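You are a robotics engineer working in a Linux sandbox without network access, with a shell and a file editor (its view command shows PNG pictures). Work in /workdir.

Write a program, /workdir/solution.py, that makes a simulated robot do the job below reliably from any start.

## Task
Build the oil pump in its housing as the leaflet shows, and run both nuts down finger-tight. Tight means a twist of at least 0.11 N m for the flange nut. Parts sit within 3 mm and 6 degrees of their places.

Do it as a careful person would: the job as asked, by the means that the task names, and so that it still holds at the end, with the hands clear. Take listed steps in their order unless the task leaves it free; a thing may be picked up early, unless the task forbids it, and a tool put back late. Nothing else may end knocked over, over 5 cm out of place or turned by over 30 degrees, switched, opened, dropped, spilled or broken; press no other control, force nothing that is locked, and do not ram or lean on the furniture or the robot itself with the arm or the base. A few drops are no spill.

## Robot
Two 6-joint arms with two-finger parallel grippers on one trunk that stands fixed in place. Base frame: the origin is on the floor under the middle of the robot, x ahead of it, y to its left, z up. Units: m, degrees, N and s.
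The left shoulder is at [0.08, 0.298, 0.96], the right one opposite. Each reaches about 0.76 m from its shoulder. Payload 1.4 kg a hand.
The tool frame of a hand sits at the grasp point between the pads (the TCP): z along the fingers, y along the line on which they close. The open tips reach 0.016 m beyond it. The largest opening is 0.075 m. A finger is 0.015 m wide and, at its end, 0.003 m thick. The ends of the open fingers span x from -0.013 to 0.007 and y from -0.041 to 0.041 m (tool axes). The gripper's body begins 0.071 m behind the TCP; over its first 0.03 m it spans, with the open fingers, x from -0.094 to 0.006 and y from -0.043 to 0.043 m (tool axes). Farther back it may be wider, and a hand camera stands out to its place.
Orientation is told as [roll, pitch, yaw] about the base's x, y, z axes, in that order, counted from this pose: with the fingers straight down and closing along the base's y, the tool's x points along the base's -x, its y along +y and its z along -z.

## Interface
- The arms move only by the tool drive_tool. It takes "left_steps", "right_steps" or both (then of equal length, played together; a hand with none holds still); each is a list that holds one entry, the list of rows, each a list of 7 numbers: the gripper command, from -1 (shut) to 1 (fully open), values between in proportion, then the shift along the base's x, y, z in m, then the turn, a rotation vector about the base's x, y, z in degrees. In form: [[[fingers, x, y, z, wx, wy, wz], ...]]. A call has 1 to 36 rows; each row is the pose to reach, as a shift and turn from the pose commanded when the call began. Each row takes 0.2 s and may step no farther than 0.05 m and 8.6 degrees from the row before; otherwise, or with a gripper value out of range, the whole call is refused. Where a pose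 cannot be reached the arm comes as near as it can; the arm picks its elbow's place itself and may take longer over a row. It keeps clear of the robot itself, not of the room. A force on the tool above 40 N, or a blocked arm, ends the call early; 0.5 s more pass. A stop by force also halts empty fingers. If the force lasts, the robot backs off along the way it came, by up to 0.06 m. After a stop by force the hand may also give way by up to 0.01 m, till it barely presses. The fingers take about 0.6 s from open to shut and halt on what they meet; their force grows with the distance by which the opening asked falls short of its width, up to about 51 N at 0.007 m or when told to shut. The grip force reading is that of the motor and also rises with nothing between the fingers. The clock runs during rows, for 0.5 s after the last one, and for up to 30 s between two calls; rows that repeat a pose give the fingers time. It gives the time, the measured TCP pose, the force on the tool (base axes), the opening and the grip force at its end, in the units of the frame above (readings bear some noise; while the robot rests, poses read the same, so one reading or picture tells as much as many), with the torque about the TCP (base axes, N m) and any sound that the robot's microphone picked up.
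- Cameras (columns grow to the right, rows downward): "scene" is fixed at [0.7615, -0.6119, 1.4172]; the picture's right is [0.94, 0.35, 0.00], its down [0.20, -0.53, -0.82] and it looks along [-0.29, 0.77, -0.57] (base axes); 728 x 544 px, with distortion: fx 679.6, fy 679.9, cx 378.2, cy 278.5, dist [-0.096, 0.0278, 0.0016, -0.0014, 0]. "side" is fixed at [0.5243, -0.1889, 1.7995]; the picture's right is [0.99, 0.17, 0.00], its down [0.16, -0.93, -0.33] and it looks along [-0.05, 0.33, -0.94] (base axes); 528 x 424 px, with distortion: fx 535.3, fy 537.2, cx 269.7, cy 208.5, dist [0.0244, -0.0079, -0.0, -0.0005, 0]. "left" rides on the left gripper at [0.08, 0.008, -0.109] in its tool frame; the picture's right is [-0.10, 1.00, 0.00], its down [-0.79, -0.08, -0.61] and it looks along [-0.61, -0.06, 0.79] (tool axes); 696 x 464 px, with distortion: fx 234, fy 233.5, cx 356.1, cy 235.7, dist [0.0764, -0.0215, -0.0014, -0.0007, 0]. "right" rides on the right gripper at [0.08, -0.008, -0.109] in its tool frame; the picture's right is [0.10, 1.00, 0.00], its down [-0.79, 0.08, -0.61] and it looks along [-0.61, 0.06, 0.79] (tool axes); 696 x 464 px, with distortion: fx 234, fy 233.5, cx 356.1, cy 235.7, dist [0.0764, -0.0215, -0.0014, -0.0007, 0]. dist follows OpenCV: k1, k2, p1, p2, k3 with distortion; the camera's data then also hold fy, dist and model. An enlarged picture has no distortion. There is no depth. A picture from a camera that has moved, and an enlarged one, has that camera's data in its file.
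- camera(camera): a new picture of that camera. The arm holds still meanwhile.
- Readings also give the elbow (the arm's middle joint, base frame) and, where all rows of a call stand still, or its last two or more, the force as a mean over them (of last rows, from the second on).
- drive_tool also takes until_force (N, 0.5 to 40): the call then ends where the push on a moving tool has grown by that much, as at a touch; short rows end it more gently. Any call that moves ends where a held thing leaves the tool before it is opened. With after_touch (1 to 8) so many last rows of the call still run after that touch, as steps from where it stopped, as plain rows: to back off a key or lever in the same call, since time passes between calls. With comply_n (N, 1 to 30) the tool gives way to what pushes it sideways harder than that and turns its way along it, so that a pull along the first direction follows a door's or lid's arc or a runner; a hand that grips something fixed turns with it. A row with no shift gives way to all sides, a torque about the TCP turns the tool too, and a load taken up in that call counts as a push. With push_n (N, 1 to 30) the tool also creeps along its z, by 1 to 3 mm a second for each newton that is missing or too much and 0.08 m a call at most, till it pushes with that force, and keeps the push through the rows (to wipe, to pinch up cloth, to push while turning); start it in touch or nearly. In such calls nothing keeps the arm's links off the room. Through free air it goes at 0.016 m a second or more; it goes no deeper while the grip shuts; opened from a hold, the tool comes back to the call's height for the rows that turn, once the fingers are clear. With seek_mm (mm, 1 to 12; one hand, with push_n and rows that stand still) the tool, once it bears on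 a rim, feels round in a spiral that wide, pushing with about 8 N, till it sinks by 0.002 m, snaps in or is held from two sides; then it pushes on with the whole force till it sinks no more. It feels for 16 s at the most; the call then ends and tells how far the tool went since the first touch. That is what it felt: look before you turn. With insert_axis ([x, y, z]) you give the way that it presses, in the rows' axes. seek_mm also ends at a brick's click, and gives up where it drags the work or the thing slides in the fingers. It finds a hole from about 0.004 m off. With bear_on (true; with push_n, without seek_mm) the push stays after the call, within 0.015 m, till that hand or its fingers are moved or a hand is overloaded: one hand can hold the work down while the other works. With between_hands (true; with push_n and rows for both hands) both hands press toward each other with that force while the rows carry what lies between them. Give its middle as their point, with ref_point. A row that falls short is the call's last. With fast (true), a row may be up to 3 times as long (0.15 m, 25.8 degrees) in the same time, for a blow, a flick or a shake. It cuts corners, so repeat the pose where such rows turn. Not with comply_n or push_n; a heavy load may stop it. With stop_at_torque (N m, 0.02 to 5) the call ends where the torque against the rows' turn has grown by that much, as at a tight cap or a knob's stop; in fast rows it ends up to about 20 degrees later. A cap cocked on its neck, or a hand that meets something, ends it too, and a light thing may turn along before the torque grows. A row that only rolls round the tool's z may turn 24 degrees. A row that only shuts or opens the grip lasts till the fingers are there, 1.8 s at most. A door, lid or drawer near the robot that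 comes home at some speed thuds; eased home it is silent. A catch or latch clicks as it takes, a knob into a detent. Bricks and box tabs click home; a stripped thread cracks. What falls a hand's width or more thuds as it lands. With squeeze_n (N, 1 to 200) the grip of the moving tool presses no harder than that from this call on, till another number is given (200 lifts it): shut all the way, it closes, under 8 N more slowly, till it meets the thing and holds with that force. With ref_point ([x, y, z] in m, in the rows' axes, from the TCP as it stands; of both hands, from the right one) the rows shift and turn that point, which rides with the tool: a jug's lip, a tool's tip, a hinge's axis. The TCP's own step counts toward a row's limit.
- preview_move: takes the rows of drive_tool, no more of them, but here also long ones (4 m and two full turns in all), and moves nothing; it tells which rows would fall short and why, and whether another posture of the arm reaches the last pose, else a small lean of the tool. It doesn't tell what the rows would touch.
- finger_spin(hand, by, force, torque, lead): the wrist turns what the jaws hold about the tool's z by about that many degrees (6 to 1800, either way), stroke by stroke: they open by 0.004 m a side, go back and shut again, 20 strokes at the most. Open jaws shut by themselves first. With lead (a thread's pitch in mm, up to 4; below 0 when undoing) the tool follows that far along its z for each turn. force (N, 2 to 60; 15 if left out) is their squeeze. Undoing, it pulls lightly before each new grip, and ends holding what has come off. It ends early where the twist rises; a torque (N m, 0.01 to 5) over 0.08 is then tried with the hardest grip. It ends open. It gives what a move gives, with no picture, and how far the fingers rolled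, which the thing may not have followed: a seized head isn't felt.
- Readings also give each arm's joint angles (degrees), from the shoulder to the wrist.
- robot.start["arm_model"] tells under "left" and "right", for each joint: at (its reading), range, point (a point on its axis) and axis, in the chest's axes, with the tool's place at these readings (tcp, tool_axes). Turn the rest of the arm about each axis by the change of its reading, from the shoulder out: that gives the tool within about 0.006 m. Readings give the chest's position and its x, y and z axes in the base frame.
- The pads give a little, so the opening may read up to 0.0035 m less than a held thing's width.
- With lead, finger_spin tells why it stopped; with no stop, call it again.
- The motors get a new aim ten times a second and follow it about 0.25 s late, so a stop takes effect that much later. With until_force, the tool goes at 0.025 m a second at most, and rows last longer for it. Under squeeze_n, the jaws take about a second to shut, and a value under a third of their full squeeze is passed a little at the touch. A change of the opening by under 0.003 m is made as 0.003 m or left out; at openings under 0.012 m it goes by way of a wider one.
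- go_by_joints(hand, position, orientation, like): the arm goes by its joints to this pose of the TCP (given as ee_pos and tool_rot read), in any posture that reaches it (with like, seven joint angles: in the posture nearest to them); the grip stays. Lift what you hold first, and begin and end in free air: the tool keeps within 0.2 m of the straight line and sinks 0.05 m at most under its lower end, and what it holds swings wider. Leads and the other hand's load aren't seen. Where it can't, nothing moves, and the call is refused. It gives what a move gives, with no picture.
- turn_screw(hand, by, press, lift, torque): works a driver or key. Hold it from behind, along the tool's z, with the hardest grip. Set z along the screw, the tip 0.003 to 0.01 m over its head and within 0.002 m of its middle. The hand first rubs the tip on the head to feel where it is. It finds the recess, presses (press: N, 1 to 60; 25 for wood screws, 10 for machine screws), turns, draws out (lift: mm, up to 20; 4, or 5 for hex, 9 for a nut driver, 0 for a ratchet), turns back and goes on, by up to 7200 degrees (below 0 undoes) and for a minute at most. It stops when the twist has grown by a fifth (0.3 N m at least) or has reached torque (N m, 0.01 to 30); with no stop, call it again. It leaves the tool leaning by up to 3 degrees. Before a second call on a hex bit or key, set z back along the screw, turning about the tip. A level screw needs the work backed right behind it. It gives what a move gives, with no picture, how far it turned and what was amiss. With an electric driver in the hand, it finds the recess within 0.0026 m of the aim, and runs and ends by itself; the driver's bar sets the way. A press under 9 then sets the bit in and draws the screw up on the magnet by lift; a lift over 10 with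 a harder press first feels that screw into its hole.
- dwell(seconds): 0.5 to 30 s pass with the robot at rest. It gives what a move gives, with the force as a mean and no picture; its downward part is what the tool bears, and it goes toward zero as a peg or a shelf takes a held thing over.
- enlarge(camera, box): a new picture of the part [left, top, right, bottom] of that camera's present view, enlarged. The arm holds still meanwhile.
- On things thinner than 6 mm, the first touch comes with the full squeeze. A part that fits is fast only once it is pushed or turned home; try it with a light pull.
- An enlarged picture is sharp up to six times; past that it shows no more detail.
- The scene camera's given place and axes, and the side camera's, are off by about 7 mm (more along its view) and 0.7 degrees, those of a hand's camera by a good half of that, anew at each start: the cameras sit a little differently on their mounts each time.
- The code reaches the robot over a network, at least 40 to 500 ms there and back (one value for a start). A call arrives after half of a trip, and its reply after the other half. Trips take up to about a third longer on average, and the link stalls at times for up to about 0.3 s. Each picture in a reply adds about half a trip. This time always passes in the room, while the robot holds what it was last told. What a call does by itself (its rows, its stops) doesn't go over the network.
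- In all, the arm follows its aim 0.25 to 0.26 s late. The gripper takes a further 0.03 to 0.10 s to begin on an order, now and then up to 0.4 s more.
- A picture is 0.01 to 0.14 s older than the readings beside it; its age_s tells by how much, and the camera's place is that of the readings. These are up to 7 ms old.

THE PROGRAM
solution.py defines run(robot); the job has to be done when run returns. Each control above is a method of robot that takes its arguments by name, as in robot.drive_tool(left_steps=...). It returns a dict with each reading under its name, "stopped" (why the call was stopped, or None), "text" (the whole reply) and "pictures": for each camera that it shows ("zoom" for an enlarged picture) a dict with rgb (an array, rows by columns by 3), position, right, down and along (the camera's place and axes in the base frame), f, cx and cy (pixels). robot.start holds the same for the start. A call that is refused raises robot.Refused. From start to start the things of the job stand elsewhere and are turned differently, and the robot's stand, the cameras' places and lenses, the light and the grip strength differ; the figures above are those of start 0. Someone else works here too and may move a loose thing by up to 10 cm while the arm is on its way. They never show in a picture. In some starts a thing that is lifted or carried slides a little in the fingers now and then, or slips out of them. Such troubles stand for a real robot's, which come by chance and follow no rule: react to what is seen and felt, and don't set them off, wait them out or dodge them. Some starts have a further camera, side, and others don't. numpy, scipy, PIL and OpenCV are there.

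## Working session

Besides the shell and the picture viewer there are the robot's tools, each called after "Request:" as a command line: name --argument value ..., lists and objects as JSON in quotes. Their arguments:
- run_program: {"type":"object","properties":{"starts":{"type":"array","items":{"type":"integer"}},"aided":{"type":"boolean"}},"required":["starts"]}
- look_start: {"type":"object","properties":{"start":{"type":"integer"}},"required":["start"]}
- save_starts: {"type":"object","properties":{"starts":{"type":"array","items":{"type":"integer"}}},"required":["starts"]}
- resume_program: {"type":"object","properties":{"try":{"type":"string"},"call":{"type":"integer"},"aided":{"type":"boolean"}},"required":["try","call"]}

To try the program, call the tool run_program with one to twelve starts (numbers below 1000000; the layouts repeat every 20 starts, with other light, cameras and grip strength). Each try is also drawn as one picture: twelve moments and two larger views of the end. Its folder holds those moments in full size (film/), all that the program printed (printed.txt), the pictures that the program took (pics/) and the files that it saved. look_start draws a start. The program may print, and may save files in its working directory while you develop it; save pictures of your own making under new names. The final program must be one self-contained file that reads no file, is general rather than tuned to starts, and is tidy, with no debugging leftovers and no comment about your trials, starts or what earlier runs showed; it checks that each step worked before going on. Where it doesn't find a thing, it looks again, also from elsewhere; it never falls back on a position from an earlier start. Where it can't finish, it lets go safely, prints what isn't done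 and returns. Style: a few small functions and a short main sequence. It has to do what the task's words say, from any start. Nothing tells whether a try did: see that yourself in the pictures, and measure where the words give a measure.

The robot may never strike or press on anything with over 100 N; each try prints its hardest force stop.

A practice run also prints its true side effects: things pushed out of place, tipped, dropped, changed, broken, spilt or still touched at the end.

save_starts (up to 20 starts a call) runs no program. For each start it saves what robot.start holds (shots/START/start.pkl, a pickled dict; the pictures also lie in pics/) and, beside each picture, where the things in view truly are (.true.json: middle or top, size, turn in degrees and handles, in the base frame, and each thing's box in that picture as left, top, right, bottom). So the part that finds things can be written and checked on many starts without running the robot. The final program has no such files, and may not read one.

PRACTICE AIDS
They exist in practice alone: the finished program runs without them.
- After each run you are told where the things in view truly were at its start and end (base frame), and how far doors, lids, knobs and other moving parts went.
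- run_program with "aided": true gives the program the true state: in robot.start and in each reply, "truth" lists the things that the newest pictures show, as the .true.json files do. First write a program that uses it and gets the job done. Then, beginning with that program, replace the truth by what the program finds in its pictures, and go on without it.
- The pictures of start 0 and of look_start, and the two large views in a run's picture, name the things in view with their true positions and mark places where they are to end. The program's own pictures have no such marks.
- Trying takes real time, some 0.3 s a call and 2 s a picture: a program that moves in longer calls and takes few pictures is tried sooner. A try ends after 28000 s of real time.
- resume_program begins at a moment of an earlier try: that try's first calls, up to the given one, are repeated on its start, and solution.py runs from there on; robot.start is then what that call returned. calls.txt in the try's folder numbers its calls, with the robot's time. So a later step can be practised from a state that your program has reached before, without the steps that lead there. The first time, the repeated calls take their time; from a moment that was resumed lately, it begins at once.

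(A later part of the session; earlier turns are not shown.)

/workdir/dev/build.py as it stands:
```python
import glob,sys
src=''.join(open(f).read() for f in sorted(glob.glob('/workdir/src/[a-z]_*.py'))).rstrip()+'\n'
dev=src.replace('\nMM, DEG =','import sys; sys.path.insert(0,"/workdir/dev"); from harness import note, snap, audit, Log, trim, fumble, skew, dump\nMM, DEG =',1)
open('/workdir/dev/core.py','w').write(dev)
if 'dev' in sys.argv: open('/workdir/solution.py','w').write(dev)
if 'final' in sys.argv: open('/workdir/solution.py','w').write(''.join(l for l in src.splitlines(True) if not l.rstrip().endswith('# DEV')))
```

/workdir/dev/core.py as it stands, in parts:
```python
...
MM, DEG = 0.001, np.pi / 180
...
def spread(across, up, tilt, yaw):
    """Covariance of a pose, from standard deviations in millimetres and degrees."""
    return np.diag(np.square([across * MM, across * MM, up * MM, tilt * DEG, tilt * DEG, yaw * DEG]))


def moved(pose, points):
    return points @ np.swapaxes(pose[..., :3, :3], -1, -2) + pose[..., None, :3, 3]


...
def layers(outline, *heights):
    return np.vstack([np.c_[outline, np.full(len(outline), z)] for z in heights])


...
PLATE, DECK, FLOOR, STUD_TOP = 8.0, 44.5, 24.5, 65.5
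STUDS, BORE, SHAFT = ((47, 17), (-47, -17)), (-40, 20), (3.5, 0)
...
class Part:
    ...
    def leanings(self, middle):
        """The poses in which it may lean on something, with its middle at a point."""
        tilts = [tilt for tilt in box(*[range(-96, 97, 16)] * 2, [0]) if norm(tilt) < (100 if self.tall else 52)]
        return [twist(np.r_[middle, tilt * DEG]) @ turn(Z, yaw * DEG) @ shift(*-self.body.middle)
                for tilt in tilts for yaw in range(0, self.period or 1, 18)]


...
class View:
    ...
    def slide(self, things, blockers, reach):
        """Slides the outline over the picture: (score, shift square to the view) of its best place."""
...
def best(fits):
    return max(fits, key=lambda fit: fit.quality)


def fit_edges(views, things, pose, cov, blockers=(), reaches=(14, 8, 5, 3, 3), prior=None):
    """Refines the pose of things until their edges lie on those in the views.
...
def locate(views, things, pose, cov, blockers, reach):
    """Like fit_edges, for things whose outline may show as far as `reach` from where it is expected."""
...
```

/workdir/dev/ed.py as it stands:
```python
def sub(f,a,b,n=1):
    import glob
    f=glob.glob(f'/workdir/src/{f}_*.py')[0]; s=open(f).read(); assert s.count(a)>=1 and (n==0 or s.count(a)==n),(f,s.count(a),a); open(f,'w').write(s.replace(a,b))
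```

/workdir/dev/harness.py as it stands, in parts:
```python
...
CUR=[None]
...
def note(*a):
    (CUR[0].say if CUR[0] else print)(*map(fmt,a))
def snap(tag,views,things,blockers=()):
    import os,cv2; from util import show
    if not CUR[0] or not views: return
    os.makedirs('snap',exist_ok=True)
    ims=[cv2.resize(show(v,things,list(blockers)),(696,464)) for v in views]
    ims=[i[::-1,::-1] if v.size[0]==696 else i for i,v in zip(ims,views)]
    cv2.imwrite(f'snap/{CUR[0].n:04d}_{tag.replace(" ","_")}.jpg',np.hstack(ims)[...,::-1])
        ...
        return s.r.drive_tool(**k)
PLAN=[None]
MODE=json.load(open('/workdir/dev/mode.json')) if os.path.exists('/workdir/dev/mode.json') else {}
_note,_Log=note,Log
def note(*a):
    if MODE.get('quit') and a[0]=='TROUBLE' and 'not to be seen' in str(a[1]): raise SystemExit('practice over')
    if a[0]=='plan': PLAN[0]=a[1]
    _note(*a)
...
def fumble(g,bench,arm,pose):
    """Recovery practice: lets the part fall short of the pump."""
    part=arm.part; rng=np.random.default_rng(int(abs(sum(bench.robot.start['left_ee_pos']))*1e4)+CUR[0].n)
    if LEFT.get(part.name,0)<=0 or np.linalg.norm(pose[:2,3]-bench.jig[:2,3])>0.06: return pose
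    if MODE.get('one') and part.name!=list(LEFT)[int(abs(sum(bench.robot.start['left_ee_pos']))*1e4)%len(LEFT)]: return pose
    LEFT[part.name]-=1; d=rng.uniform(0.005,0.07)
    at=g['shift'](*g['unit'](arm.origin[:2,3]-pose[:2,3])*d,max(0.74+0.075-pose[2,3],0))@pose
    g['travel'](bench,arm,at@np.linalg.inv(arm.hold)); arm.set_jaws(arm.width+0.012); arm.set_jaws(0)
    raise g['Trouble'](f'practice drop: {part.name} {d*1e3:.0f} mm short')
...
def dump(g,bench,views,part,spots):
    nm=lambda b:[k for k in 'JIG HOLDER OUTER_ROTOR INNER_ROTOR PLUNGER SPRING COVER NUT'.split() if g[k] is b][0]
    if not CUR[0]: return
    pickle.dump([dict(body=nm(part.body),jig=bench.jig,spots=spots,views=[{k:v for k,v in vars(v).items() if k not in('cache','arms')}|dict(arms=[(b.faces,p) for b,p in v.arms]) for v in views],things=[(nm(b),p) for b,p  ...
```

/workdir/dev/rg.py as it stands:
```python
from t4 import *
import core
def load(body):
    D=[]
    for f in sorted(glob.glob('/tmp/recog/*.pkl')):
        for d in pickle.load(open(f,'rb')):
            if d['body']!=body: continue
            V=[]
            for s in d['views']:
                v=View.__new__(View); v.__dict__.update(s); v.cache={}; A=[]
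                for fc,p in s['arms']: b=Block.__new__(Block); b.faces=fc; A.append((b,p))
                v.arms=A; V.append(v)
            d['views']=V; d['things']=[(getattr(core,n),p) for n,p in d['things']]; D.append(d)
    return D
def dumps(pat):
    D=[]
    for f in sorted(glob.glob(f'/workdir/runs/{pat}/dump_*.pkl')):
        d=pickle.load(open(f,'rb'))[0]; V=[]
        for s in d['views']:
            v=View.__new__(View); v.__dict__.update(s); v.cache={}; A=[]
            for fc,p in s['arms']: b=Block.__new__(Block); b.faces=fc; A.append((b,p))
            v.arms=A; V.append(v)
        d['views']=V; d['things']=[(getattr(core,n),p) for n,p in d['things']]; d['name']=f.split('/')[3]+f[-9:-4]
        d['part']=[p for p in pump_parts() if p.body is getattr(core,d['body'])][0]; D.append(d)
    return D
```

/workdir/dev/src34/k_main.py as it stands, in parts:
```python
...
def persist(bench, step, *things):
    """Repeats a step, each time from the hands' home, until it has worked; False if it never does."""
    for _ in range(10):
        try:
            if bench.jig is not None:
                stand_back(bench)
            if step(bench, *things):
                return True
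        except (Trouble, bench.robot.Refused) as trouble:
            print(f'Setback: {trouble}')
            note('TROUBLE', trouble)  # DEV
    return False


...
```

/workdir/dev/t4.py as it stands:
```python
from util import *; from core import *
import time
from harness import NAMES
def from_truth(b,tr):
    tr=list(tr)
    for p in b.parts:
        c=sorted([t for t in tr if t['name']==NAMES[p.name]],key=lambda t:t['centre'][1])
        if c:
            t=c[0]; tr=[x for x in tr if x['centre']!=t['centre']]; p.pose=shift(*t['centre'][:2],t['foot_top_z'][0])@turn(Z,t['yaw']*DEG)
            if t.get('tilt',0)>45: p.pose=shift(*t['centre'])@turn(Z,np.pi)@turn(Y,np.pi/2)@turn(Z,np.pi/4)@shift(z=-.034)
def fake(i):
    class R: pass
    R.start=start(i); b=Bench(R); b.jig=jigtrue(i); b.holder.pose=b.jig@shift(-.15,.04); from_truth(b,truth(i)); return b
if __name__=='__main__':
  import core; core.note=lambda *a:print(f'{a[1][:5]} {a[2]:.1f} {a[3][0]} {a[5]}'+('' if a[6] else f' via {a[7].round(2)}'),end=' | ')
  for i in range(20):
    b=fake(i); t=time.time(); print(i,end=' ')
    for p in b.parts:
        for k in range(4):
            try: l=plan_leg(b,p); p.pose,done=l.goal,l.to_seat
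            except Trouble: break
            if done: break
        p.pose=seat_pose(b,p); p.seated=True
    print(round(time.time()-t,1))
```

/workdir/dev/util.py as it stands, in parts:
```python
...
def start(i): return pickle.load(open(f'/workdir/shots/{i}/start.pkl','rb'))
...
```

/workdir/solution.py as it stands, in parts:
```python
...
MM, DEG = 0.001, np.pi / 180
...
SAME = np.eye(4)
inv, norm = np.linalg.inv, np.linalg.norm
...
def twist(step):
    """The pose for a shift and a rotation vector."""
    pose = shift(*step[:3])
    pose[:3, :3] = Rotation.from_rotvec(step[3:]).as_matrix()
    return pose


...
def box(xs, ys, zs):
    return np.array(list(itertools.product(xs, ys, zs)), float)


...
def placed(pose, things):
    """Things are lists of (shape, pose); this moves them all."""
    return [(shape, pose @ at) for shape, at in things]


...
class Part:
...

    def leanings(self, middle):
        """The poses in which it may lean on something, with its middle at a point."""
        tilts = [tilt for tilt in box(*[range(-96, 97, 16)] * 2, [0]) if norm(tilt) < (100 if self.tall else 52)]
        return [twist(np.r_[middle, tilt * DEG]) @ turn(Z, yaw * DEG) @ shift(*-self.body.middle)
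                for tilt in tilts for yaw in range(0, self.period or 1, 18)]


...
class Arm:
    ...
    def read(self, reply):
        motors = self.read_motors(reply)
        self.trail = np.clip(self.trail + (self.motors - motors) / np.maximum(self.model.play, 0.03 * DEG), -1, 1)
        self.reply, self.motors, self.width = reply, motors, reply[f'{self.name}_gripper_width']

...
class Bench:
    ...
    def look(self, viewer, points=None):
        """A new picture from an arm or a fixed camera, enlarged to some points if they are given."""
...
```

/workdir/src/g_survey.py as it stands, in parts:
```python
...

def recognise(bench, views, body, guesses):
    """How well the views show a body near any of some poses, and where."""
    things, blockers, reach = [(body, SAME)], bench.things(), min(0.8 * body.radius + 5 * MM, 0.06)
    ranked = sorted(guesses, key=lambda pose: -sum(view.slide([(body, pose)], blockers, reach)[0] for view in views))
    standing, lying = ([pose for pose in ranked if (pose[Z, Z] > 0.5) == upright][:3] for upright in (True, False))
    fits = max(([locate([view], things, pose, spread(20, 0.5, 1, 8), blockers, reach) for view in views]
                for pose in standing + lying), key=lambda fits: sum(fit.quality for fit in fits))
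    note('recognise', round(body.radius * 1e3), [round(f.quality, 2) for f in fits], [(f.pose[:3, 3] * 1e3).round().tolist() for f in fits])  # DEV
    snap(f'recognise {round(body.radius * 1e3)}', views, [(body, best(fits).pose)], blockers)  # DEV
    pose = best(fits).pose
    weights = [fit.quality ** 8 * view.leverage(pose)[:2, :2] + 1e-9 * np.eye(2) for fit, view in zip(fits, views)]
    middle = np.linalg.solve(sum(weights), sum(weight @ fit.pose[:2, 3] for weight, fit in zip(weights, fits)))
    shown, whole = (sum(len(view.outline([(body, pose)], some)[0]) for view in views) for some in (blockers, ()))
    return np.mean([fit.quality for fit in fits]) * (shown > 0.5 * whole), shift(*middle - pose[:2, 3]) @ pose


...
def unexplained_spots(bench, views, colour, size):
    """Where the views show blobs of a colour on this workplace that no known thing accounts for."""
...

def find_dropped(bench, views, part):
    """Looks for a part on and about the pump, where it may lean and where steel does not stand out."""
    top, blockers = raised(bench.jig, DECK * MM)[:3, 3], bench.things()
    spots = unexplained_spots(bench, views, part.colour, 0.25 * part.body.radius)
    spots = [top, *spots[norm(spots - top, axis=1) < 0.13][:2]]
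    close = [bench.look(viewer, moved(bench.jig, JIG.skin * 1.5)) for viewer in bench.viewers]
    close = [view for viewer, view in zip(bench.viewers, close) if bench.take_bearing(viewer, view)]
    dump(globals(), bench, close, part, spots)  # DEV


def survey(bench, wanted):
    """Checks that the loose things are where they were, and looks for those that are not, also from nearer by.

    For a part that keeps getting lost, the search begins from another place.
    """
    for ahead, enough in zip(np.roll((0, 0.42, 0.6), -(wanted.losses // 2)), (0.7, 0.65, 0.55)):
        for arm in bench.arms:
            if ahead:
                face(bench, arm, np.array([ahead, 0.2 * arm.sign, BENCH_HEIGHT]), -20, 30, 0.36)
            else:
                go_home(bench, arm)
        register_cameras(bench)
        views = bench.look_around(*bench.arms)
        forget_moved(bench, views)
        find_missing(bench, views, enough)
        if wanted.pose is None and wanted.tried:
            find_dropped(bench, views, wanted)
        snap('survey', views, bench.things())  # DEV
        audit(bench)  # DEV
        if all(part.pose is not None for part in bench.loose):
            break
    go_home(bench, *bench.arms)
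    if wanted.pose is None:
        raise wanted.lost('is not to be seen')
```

```bash
cd /workdir/dev; cat > /tmp/d1.py <<'E'
from rg import *
import sys
D=dumps('036*'); seen={}; ims=[]
for d in D:
    k=d['name'].split('_')[1]
    seen[k]=seen.get(k,0)+1
    if seen[k]!=int(sys.argv[1]): continue
    part,close,blockers=d['part'],d['views'],d['things']; t=time.time(); reach=min(0.8*part.body.radius+5*MM,0.06)
    spots=[*d['spots'][1:2]]+([*moved(d['jig'],layers([(0,0),*STUDS],DECK)*MM)] if part.name!='cover' else [])
    for spot in spots:
        G=part.leanings(spot+(0,0,15*MM))
        sc=[sum(v.slide([(part.body,g)],blockers,reach)[0] for v in close) for g in G]
        o=np.argsort(sc)[::-1][:12]
        fits=[locate(close,part.things,G[i],spread(20,15,10,10),blockers,reach) for i in o]
        f=best(fits); each=[fit_edges([v],part.things,f.pose,spread(1,1,1,1),blockers,(5,3,3)).quality for v in close]
        print(d['name'],part.name,round(time.time()-t),np.round([f.quality for f in fits],2),np.round(f.shares,2),np.round(each,2),flush=True)
E
export OMP_NUM_THREADS=1; (PYTHONPATH=.:$PYTHONPATH timeout 570 python /tmp/d1.py 1 > /tmp/o1 &  PYTHONPATH=.:$PYTHONPATH timeout 570 python /tmp/d1.py 2 > /tmp/o2; wait); cat /tmp/o1 /tmp/o2
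```

```text
036_start1_0232 cover 22 [0.89 0.89 0.53 0.34 0.26 0.25 0.25 0.24 0.19 0.36 0.21 0.28] [0.98 0.88 0.85 0.86] [0.97 0.89 0.86 0.86]
036_start10_0285 cover 22 [0.89 0.26 0.36 0.31 0.24 0.33 0.28 0.21 0.28 0.2  0.24 0.15] [0.94 0.9  0.84 0.87] [0.96 0.91 0.85 0.86]
036_start13_0240 cover 23 [0.21 0.27 0.21 0.3  0.21 0.24 0.3  0.18 0.19 0.23 0.19 0.28] [0.52 0.39 0.15 0.16] [0.52 0.43 0.21 0.17]
036_start15_0111 outer rotor 7 [0.46 0.42 0.43 0.48 0.26 0.26 0.28 0.24 0.28 0.22 0.25 0.26] [0.56 0.67 0.38 0.33] [0.64 0.71 0.38 0.3 ]
036_start15_0111 outer rotor 15 [0.44 0.44 0.42 0.25 0.27 0.43 0.26 0.29 0.22 0.28 0.25 0.26] [0.33 0.58 0.48 0.37] [0.35 0.59 0.49 0.4 ]
036_start15_0111 outer rotor 22 [0.24 0.17 0.28 0.24 0.22 0.28 0.25 0.21 0.17 0.22 0.24 0.3 ] [0.28 0.26 0.37 0.31] [0.28 0.28 0.36 0.34]
036_start15_0111 outer rotor 29 [0.87 0.23 0.87 0.24 0.24 0.2  0.26 0.26 0.24 0.25 0.24 0.28] [0.89 0.87 0.85 0.87] [0.9  0.89 0.87 0.85]
036_start18_0112 outer rotor 7 [0.37 0.34 0.26 0.34 0.3  0.26 0.26 0.26 0.27 0.23 0.24 0.23] [0.5  0.52 0.34 0.11] [0.49 0.52 0.37 0.13]
036_start18_0112 outer rotor 14 [0.83 0.8  0.59 0.56 0.23 0.27 0.24 0.32 0.36 0.25 0.31 0.28] [0.77 0.8  0.88 0.86] [0.79 0.86 0.86 0.88]
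036_start18_0112 outer rotor 20 [0.22 0.22 0.19 0.19 0.17 0.21 0.2  0.3  0.2  0.18 0.32 0.31] [0.32 0.26 0.45 0.27] [0.31 0.31 0.44 0.25]
036_start18_0112 outer rotor 27 [0.35 0.26 0.28 0.33 0.25 0.27 0.27 0.23 0.24 0.23 0.2  0.24] [0.54 0.29 0.35 0.19] [0.51 0.35 0.4  0.17]
036_start2_0243 cover 21 [0.39 0.36 0.24 0.36 0.33 0.34 0.35 0.33 0.38 0.34 0.39 0.36] [0.51 0.58 0.23 0.25] [0.47 0.57 0.21 0.25]
036_start3_0210 cover 15 [0.22 0.91 0.32 0.31 0.91 0.3  0.27 0.16 0.3  0.32 0.18 0.22] [0.93 0.89] [0.   0.91 0.89]
036_start4_0106 outer rotor 7 [0.38 0.41 0.43 0.38 0.29 0.24 0.31 0.31 0.31 0.26 0.26 0.28] [0.51 0.56 0.38 0.27] [0.55 0.52 0.38 0.31]
036_start4_0106 outer rotor 14 [0.5  0.49 0.48 0.49 0.38 0.4  0.37 0.39 0.24 0.34 0.26 0.33] [0.59 0.49 0.47 0.44] [0.64 0.51 0.49 0.44]
036_start4_0106 outer rotor 21 [0.27 0.28 0.23 0.26 0.36 0.26 0.31 0.24 0.2  0.36 0.22 0.42] [0.75 0.39 0.29 0.24] [0.81 0.44 0.3  0.23]
036_start4_0106 outer rotor 28 [0.18 0.21 0.22 0.2  0.2  0.2  0.24 0.2  0.21 0.21 0.22 0.21] [0.21 0.24 0.21 0.27] [0.25 0.23 0.23 0.26]
036_start5_0257 cover 22 [0.35 0.88 0.86 0.27 0.28 0.28 0.28 0.28 0.33 0.27 0.24 0.29] [0.91 0.9  0.84 0.85] [0.92 0.91 0.86 0.85]
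036_start7_0106 outer rotor 7 [0.44 0.45 0.31 0.4  0.28 0.21 0.25 0.26 0.24 0.27 0.26 0.23] [0.49 0.73 0.36 0.22] [0.6  0.8  0.37 0.24]
036_start7_0106 outer rotor 14 [0.89 0.89 0.89 0.21 0.2  0.21 0.33 0.53 0.18 0.25 0.24 0.26] [0.92 0.86 0.89 0.88] [0.87 0.88 0.9  0.89]
036_start7_0106 outer rotor 21 [0.3  0.24 0.18 0.24 0.22 0.22 0.22 0.25 0.16 0.25 0.21 0.24] [0.38 0.55 0.17 0.1 ] [0.4  0.36 0.18 0.12]
036_start7_0106 outer rotor 28 [0.31 0.89 0.29 0.3  0.28 0.27 0.51 0.2  0.23 0.89 0.21 0.24] [0.92 0.86 0.9  0.88] [0.86 0.88 0.9  0.89]
036_start1_0251 cover 21 [0.86 0.6  0.87 0.87 0.26 0.26 0.39 0.3  0.22 0.36 0.15 0.21] [0.92 0.89 0.84 0.82] [0.89 0.9  0.85 0.84]
036_start10_0303 cover 21 [0.79 0.78 0.34 0.78 0.34 0.39 0.4  0.44 0.3  0.78 0.29 0.21] [0.57 0.9  0.83 0.87] [0.56 0.89 0.85 0.86]
036_start13_0258 cover 18 [0.35 0.24 0.22 0.38 0.21 0.26 0.27 0.19 0.36 0.35 0.41 0.23] [0.33 0.38 0.52] [0.33 0.44 0.58 0.  ]
036_start15_0143 outer rotor 7 [0.26 0.27 0.28 0.36 0.29 0.26 0.34 0.3  0.34 0.23 0.23 0.31] [0.3  0.34 0.44] [0.32 0.   0.41 0.45]
036_start15_0143 outer rotor 14 [0.19 0.2  0.23 0.2  0.25 0.23 0.25 0.28 0.23 0.29 0.28 0.26] [0.19 0.29 0.33 0.37] [0.21 0.28 0.31 0.36]
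036_start15_0143 outer rotor 21 [0.12 0.27 0.25 0.2  0.26 0.26 0.22 0.2  0.18 0.17 0.21 0.19] [0.23 0.35 0.26 0.22] [0.25 0.4  0.26 0.22]
036_start15_0143 outer rotor 28 [0.8  0.83 0.8  0.45 0.8  0.81 0.42 0.6  0.64 0.21 0.25 0.22] [0.83 0.77 0.84 0.87] [0.82 0.85 0.84 0.87]
036_start18_0143 outer rotor 7 [0.34 0.46 0.32 0.33 0.35 0.37 0.29 0.37 0.32 0.42 0.41 0.46] [0.22 0.7  0.44 0.5 ] [0.34 0.72 0.35 0.45]
036_start18_0143 outer rotor 14 [0.85 0.85 0.56 0.85 0.85 0.56 0.85 0.85 0.31 0.31 0.26 0.85] [0.8  0.87 0.87 0.87] [0.84 0.86 0.88 0.88]
036_start18_0143 outer rotor 20 [0.26 0.25 0.24 0.26 0.24 0.19 0.17 0.2  0.19 0.22 0.26 0.24] [0.46 0.08 0.27 0.23] [0.45 0.14 0.3  0.24]
036_start18_0143 outer rotor 26 [0.27 0.24 0.2  0.36 0.27 0.32 0.18 0.21 0.25 0.34 0.25 0.26] [0.5  0.44 0.31 0.18] [0.49 0.46 0.29 0.2 ]
036_start2_0263 cover 14 [0.23 0.23 0.22 0.22 0.2  0.29 0.24 0.3  0.26 0.21 0.24 0.32] [0.47 0.47 0.04] [0.5  0.46 0.04]
036_start3_0229 cover 19 [0.89 0.89 0.29 0.89 0.29 0.31 0.14 0.12 0.19 0.26 0.23 0.3 ] [0.87 0.89 0.9 ] [0.   0.9  0.89 0.9 ]
036_start4_0136 outer rotor 5 [0.48 0.48 0.46 0.49 0.3  0.32 0.31 0.39 0.42 0.34 0.29 0.27] [0.67 0.31] [0.   0.65 0.29 0.  ]
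036_start4_0136 outer rotor 10 [0.4  0.37 0.43 0.39 0.39 0.42 0.35 0.38 0.27 0.41 0.35 0.29] [0.57 0.38 0.34] [0.   0.57 0.4  0.36]
036_start4_0136 outer rotor 14 [0.23 0.29 0.27 0.24 0.36 0.36 0.38 0.33 0.27 0.24 0.21 0.34] [0.43 0.32] [0.   0.43 0.27 0.  ]
036_start4_0136 outer rotor 19 [0.38 0.4  0.37 0.26 0.38 0.33 0.31 0.23 0.23 0.23 0.24 0.23] [0.6  0.24 0.37] [0.   0.62 0.23 0.35]
036_start5_0277 cover 23 [0.87 0.87 0.3  0.25 0.27 0.34 0.32 0.3  0.3  0.26 0.26 0.24] [0.89 0.88 0.85 0.86] [0.9  0.89 0.85 0.86]
036_start7_0137 outer rotor 6 [0.26 0.23 0.23 0.25 0.27 0.22 0.28 0.29 0.22 0.25 0.22 0.21] [0.27 0.42 0.18] [0.28 0.   0.41 0.18]
036_start7_0137 outer rotor 14 [0.87 0.22 0.87 0.27 0.22 0.87 0.25 0.25 0.21 0.25 0.22 0.29] [0.86 0.88 0.89 0.86] [0.86 0.87 0.9  0.89]
036_start7_0137 outer rotor 21 [0.2  0.14 0.16 0.14 0.27 0.33 0.15 0.19 0.31 0.16 0.2  0.21] [0.74 0.27 0.23 0.1 ] [0.79 0.29 0.22 0.08]
036_start7_0137 outer rotor 28 [0.87 0.87 0.2  0.87 0.87 0.21 0.36 0.23 0.19 0.22 0.25 0.19] [0.86 0.88 0.89 0.86] [0.86 0.87 0.9  0.88]
```

```bash
cd /workdir/runs; for f in 0[0-3]*/log.txt; do grep -E "plan |left the tool|practice drop" $f | grep -B1 -E "TEXT.*(left the tool|practice drop)" | grep -v '^--' | awk -v f=${f%/log.txt} '/plan /{p=$4" "$5} /left the tool/{print "real",p,f} /practice/{print "practice",p,f}'; done | sed -E 's/ [0-9.]+ 0/ 0/' | sort | awk '{k=$1" "$2" "($3~/^0/?"":$3); a[k]=a[k]" "$NF} END{for(k in a) print k":"a[k]}' | sort
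```

```text
practice cover : 023_start315 023_start322 023_start336 023_start338
practice inner rotor: 023_start315 023_start315 023_start322 023_start322 023_start327 023_start327 023_start329 023_start329 023_start336 023_start336 023_start338
practice plunger : 023_start315 023_start322 023_start327 023_start329 023_start336 023_start338 025_start327 025_start327 025_start400 025_start400 025_start408 025_start408 025_start419 025_start500 025_start500
practice second nut: 023_start315 023_start322 023_start329 023_start336 023_start338
practice spring : 023_start322 023_start327 023_start329 023_start336 023_start338 025_start327 025_start327 025_start400 025_start400 025_start408 025_start500 025_start500
practice spring inf: 025_start408
real cover : 023_start336 025_start327 027_start531 033_start651
real inner rotor: 010_start17 018_start114 023_start336 024_start452 029_start614 032_start531 035_start705 036_start6 036_start6 036_start6 036_start6
real outer rotor: 010_start5 015_start20 015_start20 015_start29 015_start29 017_start20 017_start20 017_start31 017_start35 024_start405 024_start452 025_start400 027_start525 027_start531 033_start9
real plunger : 024_start408
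```

```bash
cd /workdir/runs; cat 036_start6/printed.txt | cut -c1-200; grep -E "plan |left the tool|practice|TROUBLE|shut|release|seated|AT inner" 036_start6/log.txt | cut -c1-170; echo; grep -E "plan |left the tool|practice|TROUBLE|shut|release|seated|AT inner" 035_start705/log.txt | cut -c1-170
```

```text
Setback: practice drop: inner rotor 52 mm short
Setback: stopped in row 11 (right hand): the held thing left the tool; the commanded pose is now the measured one
Setback: stopped in row 10 (right hand): the held thing left the tool; the commanded pose is now the measured one
Setback: stopped in row 8 (right hand): the held thing left the tool; the commanded pose is now the measured one
Setback: stopped in row 8 (right hand): the held thing left the tool; the commanded pose is now the measured one
(practice: left askew)
The pump is built and both nuts are tight.
[58 84]   AT inner rotor [-269.6, -0.8, 34.7] 100.0 0.2
[58 84] plan outer rotor 1.7363 right 330 30 True [ 0.53 -0.08  0.78]
[71 134] shut 0.0508 [ 0.55  0.36 -0.56 -0.23 -0.02 -0.06]
[86 163] release 144.1345 [   0.99   -0.9   -12.03   -0.46   -0.01 -144.13] [0.6, 1.3, -0.6]
[91 171] seated outer rotor True 143.8314
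[97 180]   AT inner rotor [-269.6, -0.8, 34.7] 100.0 0.2
[97 180] plan inner rotor 2.1518 left 324 36 True [ 0.53 -0.08  0.76]
[110 206] shut 0.0112 [-0.39  0.06  0.64  0.03 -0.08  0.13]
[114 217] TROUBLE practice drop: inner rotor 52 mm short
[124 230]   AT inner rotor [-16.5, 84.5, 12.7] 81.2 90.1
[124 230] plan inner rotor 22.2729 right 318 60 True [ 0.53 -0.08  0.76]
[124 230] plan inner rotor 22.2729 right 318 60 True [ 0.53 -0.08  0.76]
[145 277] shut 0.0112 [ 0.36 -0.04  1.44 -0.25  0.06  0.13]
[147 283] TEXT drive_tool stopped in row 11 (right hand): the held thing left the tool; the commanded pose is now the measured one ['stopped in row 11 (right hand): the h
[147 283] TROUBLE stopped in row 11 (right hand): the held thing left the tool; the commanded pose is now the measured one
[158 299]   AT inner rotor [92.3, 70.8, 12.7] 90.8 90.1
[158 299] plan inner rotor 9.4208 right 324 57 True [ 0.53 -0.08  0.76]
[158 299] plan inner rotor 9.4208 right 324 57 True [ 0.53 -0.08  0.76]
[173 337] shut 0.0112 [-0.77  0.25  1.48 -0.32  0.43 -0.03]
[175 343] TEXT drive_tool stopped in row 10 (right hand): the held thing left the tool; the commanded pose is now the measured one ['stopped in row 10 (right hand): the h
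[175 343] TROUBLE stopped in row 10 (right hand): the held thing left the tool; the commanded pose is now the measured one
[186 357]   AT inner rotor [158.9, 102.1, 12.6] 56.9 90.2
[186 357] plan inner rotor 26.7544 right 144 -42 True [ 0.53 -0.08  0.76]
[186 357] plan inner rotor 24.4665 right 144 -42 False [ 0.32 -0.22  0.74]
[201 393] shut 0.0108 [ 0.04  0.22  1.53 -0.05 -0.01 -0.02]
[221 432]   AT inner rotor [143.0, -202.5, 34.7] 132.5 0.2
[221 432] plan inner rotor 1.2746 right 6 30 True [ 0.53 -0.08  0.76]
[233 458] shut 0.0112 [-0.21 -0.47 -0.29  0.13 -0.21  0.05]
[235 463] TEXT drive_tool stopped in row 8 (right hand): the held thing left the tool; the commanded pose is now the measured one ['stopped in row 8 (right hand): the hel
[235 463] TROUBLE stopped in row 8 (right hand): the held thing left the tool; the commanded pose is now the measured one
[246 475]   AT inner rotor [146.5, -203.8, 34.7] 122.6 0.3
[246 475] plan inner rotor 1.3323 right 300 24 True [ 0.53 -0.08  0.76]
[259 504] shut 0.0112 [-0.55 -0.77 -0.58 -0.03  0.28 -0.09]
[261 509] TEXT drive_tool stopped in row 8 (right hand): the held thing left the tool; the commanded pose is now the measured one ['stopped in row 8 (right hand): the hel
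[261 509] TROUBLE stopped in row 8 (right hand): the held thing left the tool; the commanded pose is now the measured one
[272 522]   AT inner rotor [146.9, -205.3, 34.8] 119.0 0.1
[272 522] plan inner rotor 2.3308 right 48 30 True [ 0.53 -0.08  0.76]
[284 548] shut 0.0112 [-0.24  0.52 -0.35  0.33  0.27  0.16]
[324 622] release 98.8233 [ -0.24   1.33  -2.85   0.39   0.11 -98.82] [-4.6, -1.0, -2.0]
[331 637] seated inner rotor True 95.0295
[337 646]   AT inner rotor [3.4, -0.0, 51.3] 95.0 0.1
[337 646] plan inner rotor 1.3591 right 18 30 True [ 0.53 -0.08  0.76]
[351 672] shut 0.0112 [ 0.23 -0.5   0.06  0.06 -0.1  -0.11]
[354 680] release 89.7315 [ -0.74   0.03  -0.34  -0.04   0.1  -89.73] [3.0, 3.0, 0.5]
[359 688] seated inner rotor True 89.8894
[365 697] plan cover 3.1196 right 162 30 True [ 0.53 -0.08  0.79]
[380 726] shut 0.0238 [-0.62 -0.38  0.01  0.02  0.23 -0.11]
[417 795] release -0.0267 [ 0.61  0.17 -2.06 -0.03  0.04  0.03] [-2.4, -1.1, -1.5]
[424 812] seated cover True -0.0798

[57 79]   AT inner rotor [115.9, -11.2, 34.8] 158.1 0.2
[57 79] plan outer rotor 1.9453 right 36 30 True [ 0.52 -0.04  0.78]
[68 115] shut 0.0512 [-0.29  0.55 -0.29  0.05  0.1   0.04]
[100 165] release yaw 73.8972 72.0
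[105 173] seated outer rotor [ 0.37 -0.03 -0.1   0.07  0.05  0.48] 74.3741
[111 180]   AT inner rotor [115.9, -11.2, 34.8] 158.1 0.2
[111 180] plan inner rotor 0.9246 right 306 30 True [ 0.52 -0.04  0.76]
[126 206] shut 0.0112 [-0.12 -0.19 -0.48 -0.16 -0.28  0.08]
[128 210] TEXT drive_tool stopped in row 6 (right hand): the held thing left the tool; the commanded pose is now the measured one ['stopped in row 6 (right hand): the hel
[128 210] TROUBLE stopped in row 6 (right hand): the held thing left the tool; the commanded pose is now the measured one
[141 222]   AT inner rotor [114.7, -13.2, 34.8] 158.6 0.1
[141 222] plan inner rotor 1.5983 right 276 30 True [ 0.52 -0.04  0.76]
[151 246] shut 0.0111 [ 0.71 -0.99 -0.84 -0.15  0.22 -0.13]
[173 283] release yaw 179.8457 180.0
[180 298] seated inner rotor [ 0.12 -0.22 -0.11 -0.06 -0.01  0.21] -179.9415
```

```bash
cd /workdir/dev; cat > /tmp/e.py <<'E'
from ed import sub
sub('g','''def recognise(bench, views, body, guesses):
    """How well the views show a body near any of some poses, and where."""
    things, blockers, reach = [(body, SAME)], bench.things(), min(0.8 * body.radius + 5 * MM, 0.06)
    ranked = sorted(guesses, key=lambda pose: -sum(view.slide([(body, pose)], blockers, reach)[0] for view in views))
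''','''def search_reach(body):
    return min(0.8 * body.radius + 5 * MM, 0.06)


def likeliest_first(views, body, guesses, blockers):
    reach = search_reach(body)
    return sorted(guesses, key=lambda pose: -sum(view.slide([(body, pose)], blockers, reach)[0] for view in views))


def recognise(bench, views, body, guesses):
    """How well the views show a body near any of some poses, and where."""
    things, blockers, reach = [(body, SAME)], bench.things(), search_reach(body)
    ranked = likeliest_first(views, body, guesses, blockers)
''')
s=open('/workdir/src/g_survey.py').read()
a=s.index('def find_dropped'); b=s.index('def survey')
s=s[:a]+'''def find_dropped(bench, views, part):
    """Looks for a part that may lean on something; for a steel one also on the pump, where it does not stand out."""
    blockers, reach, size = bench.things(), search_reach(part.body), 1.5 * part.body.radius + 0.01
    on_pump = moved(bench.jig, layers([(0, 0), *STUDS], DECK) * MM) if part.colour == 'grey' else ()
    for spot in *unexplained_spots(bench, views, part.colour, 0.25 * part.body.radius)[:3], *on_pump:
        close = [bench.look(viewer, spot + box((-size, size), (-size, size), (0, size))) for viewer in bench.viewers]
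        guesses = likeliest_first(close, part.body, part.leanings(spot), blockers)[:12]
        fit = best(locate(close, part.things, pose, spread(20, 15, 10, 10), blockers, reach) for pose in guesses)
        note('dropped', part.name, np.round(fit.shares, 2), (moved(inv(bench.jig), spot[None]) * 1e3).round())  # DEV
        snap('dropped', close, placed(fit.pose, part.things), blockers)  # DEV
        dump(globals(), bench, close, part, [spot])  # DEV
        if fit.quality > 0.66 and len(fit.shares) > 1:
            part.pose = fit.pose
            return


'''+s[b:]
open('/workdir/src/g_survey.py','w').write(s)
sub('b','''    def leanings(self, middle):
        """The poses in which it may lean on something, with its middle at a point."""''','''    def leanings(self, spot):
        """Roughly, the poses in which it may lean on something at a spot."""''')
sub('b',"twist(np.r_[middle, tilt * DEG])","twist(np.r_[spot + (0, 0, 15 * MM), tilt * DEG])")
sub('k',"range(10)","range(12)")
E
PYTHONPATH=.:$PYTHONPATH python /tmp/e.py
python - <<'E'
s=open('/workdir/dev/harness.py').read()
s=s.replace('''    part=arm.part; rng=np.random.default_rng(int(abs(sum(bench.robot.start['left_ee_pos']))*1e4)+CUR[0].n)
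''','''    if not CUR[0]: return pose
    part=arm.part; rng=np.random.default_rng(int(abs(sum(bench.robot.start['left_ee_pos']))*1e4)+CUR[0].n)
''')
s=s.replace('''    if MODE.get('quit') and a[0]=='TROUBLE' and 'not to be seen' in str(a[1]): raise SystemExit('practice over')
''','''    if MODE.get('quit') and a[0]=='TROUBLE' and 'not to be seen' in str(a[1]): GIVEUP[0]+=1
''')
s=s.replace("PLAN=[None]\n","PLAN=[None]; GIVEUP=[0]\ndef enough(): return MODE.get('quit') and GIVEUP[0]>=MODE['quit']\n")
open('/workdir/dev/harness.py','w').write(s)
s=open('/workdir/dev/build.py').read().replace('skew, dump','skew, dump, enough as practice_over'); open('/workdir/dev/build.py','w').write(s)
s=open('/workdir/src/k_main.py').read().replace("""            note('TROUBLE', trouble)  # DEV
""","""            note('TROUBLE', trouble)  # DEV
            if practice_over(): return False  # DEV
"""); open('/workdir/src/k_main.py','w').write(s)
E
echo '{"steps":8,"skip":["plunger","spring"],"fumble":{"outer rotor":1,"inner rotor":1,"cover":1},"one":1,"quit":1}' > mode.json; python build.py dev; awk 'length>120' ../solution.py | grep -v DEV; timeout 500 python smoke.py 2>&1 | tail -5
```

```text
import sys; sys.path.insert(0,"/workdir/dev"); from harness import note, snap, audit, Log, trim, fumble, skew, dump, enough as practice_over
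Traceback (most recent call last):
  File "/workdir/dev/smoke.py", line 17, in <module>
    b=fake(int(sys.argv[1])); R=b.robot; R.camera=lambda camera:R.start; R.enlarge=lambda camera,box:dict(pictures=dict(zoom=R.start['pictures'][camera])); R.Refused=KeyboardInterrupt
               ~~~~~~~~^^^
IndexError: list index out of range
```

```bash
cd /workdir/dev; cat smoke.py; timeout 500 python smoke.py 1 2>&1 | tail -5
```

```text
from t4 import *
import core,sys
def send(s,aims,**o):
    for a in aims: m=np.clip(s.motors,a-FRICTION,a+FRICTION); s.trail=np.clip(s.trail+(s.motors-m)/np.maximum(PLAY,1e-4),-1,1); s.motors=m
    s.aim=aims[-1]; s.width=max(s.opening,(CUR[0].width-1)*MM); s.reply[s.name+'_torque']=[0,0,.5]; s.reply[s.name+"_grip_force"]=50
    return bool(o) and CUR[0].pose[2,3]<.7918
Arm.send=send; Arm.take_over=lambda s:0
Bench.refit=lambda *a,**k:True; Bench.take_bearing=lambda *a:True; core.forget_moved=lambda *a:False
CUR=[pump_parts()[0]]
def sv(b,p):
    CUR[0]=p
    if p.pose is None: p.pose=p.goal
core.survey=sv; sd=core.set_down
def sd2(b,a,g): a.part.goal=g; sd(b,a,g)
core.set_down=sd2
core.note=lambda *a:print(*map(__import__('harness').fmt,a)) if a[0] in sys.argv[2:] else 0
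b=fake(int(sys.argv[1])); R=b.robot; R.camera=lambda camera:R.start; R.enlarge=lambda camera,box:dict(pictures=dict(zoom=R.start['pictures'][camera])); R.Refused=KeyboardInterrupt
for p in b.parts: persist(b,bring,p)
for p in b.parts[-2:]: persist(b,run_down,p)
```

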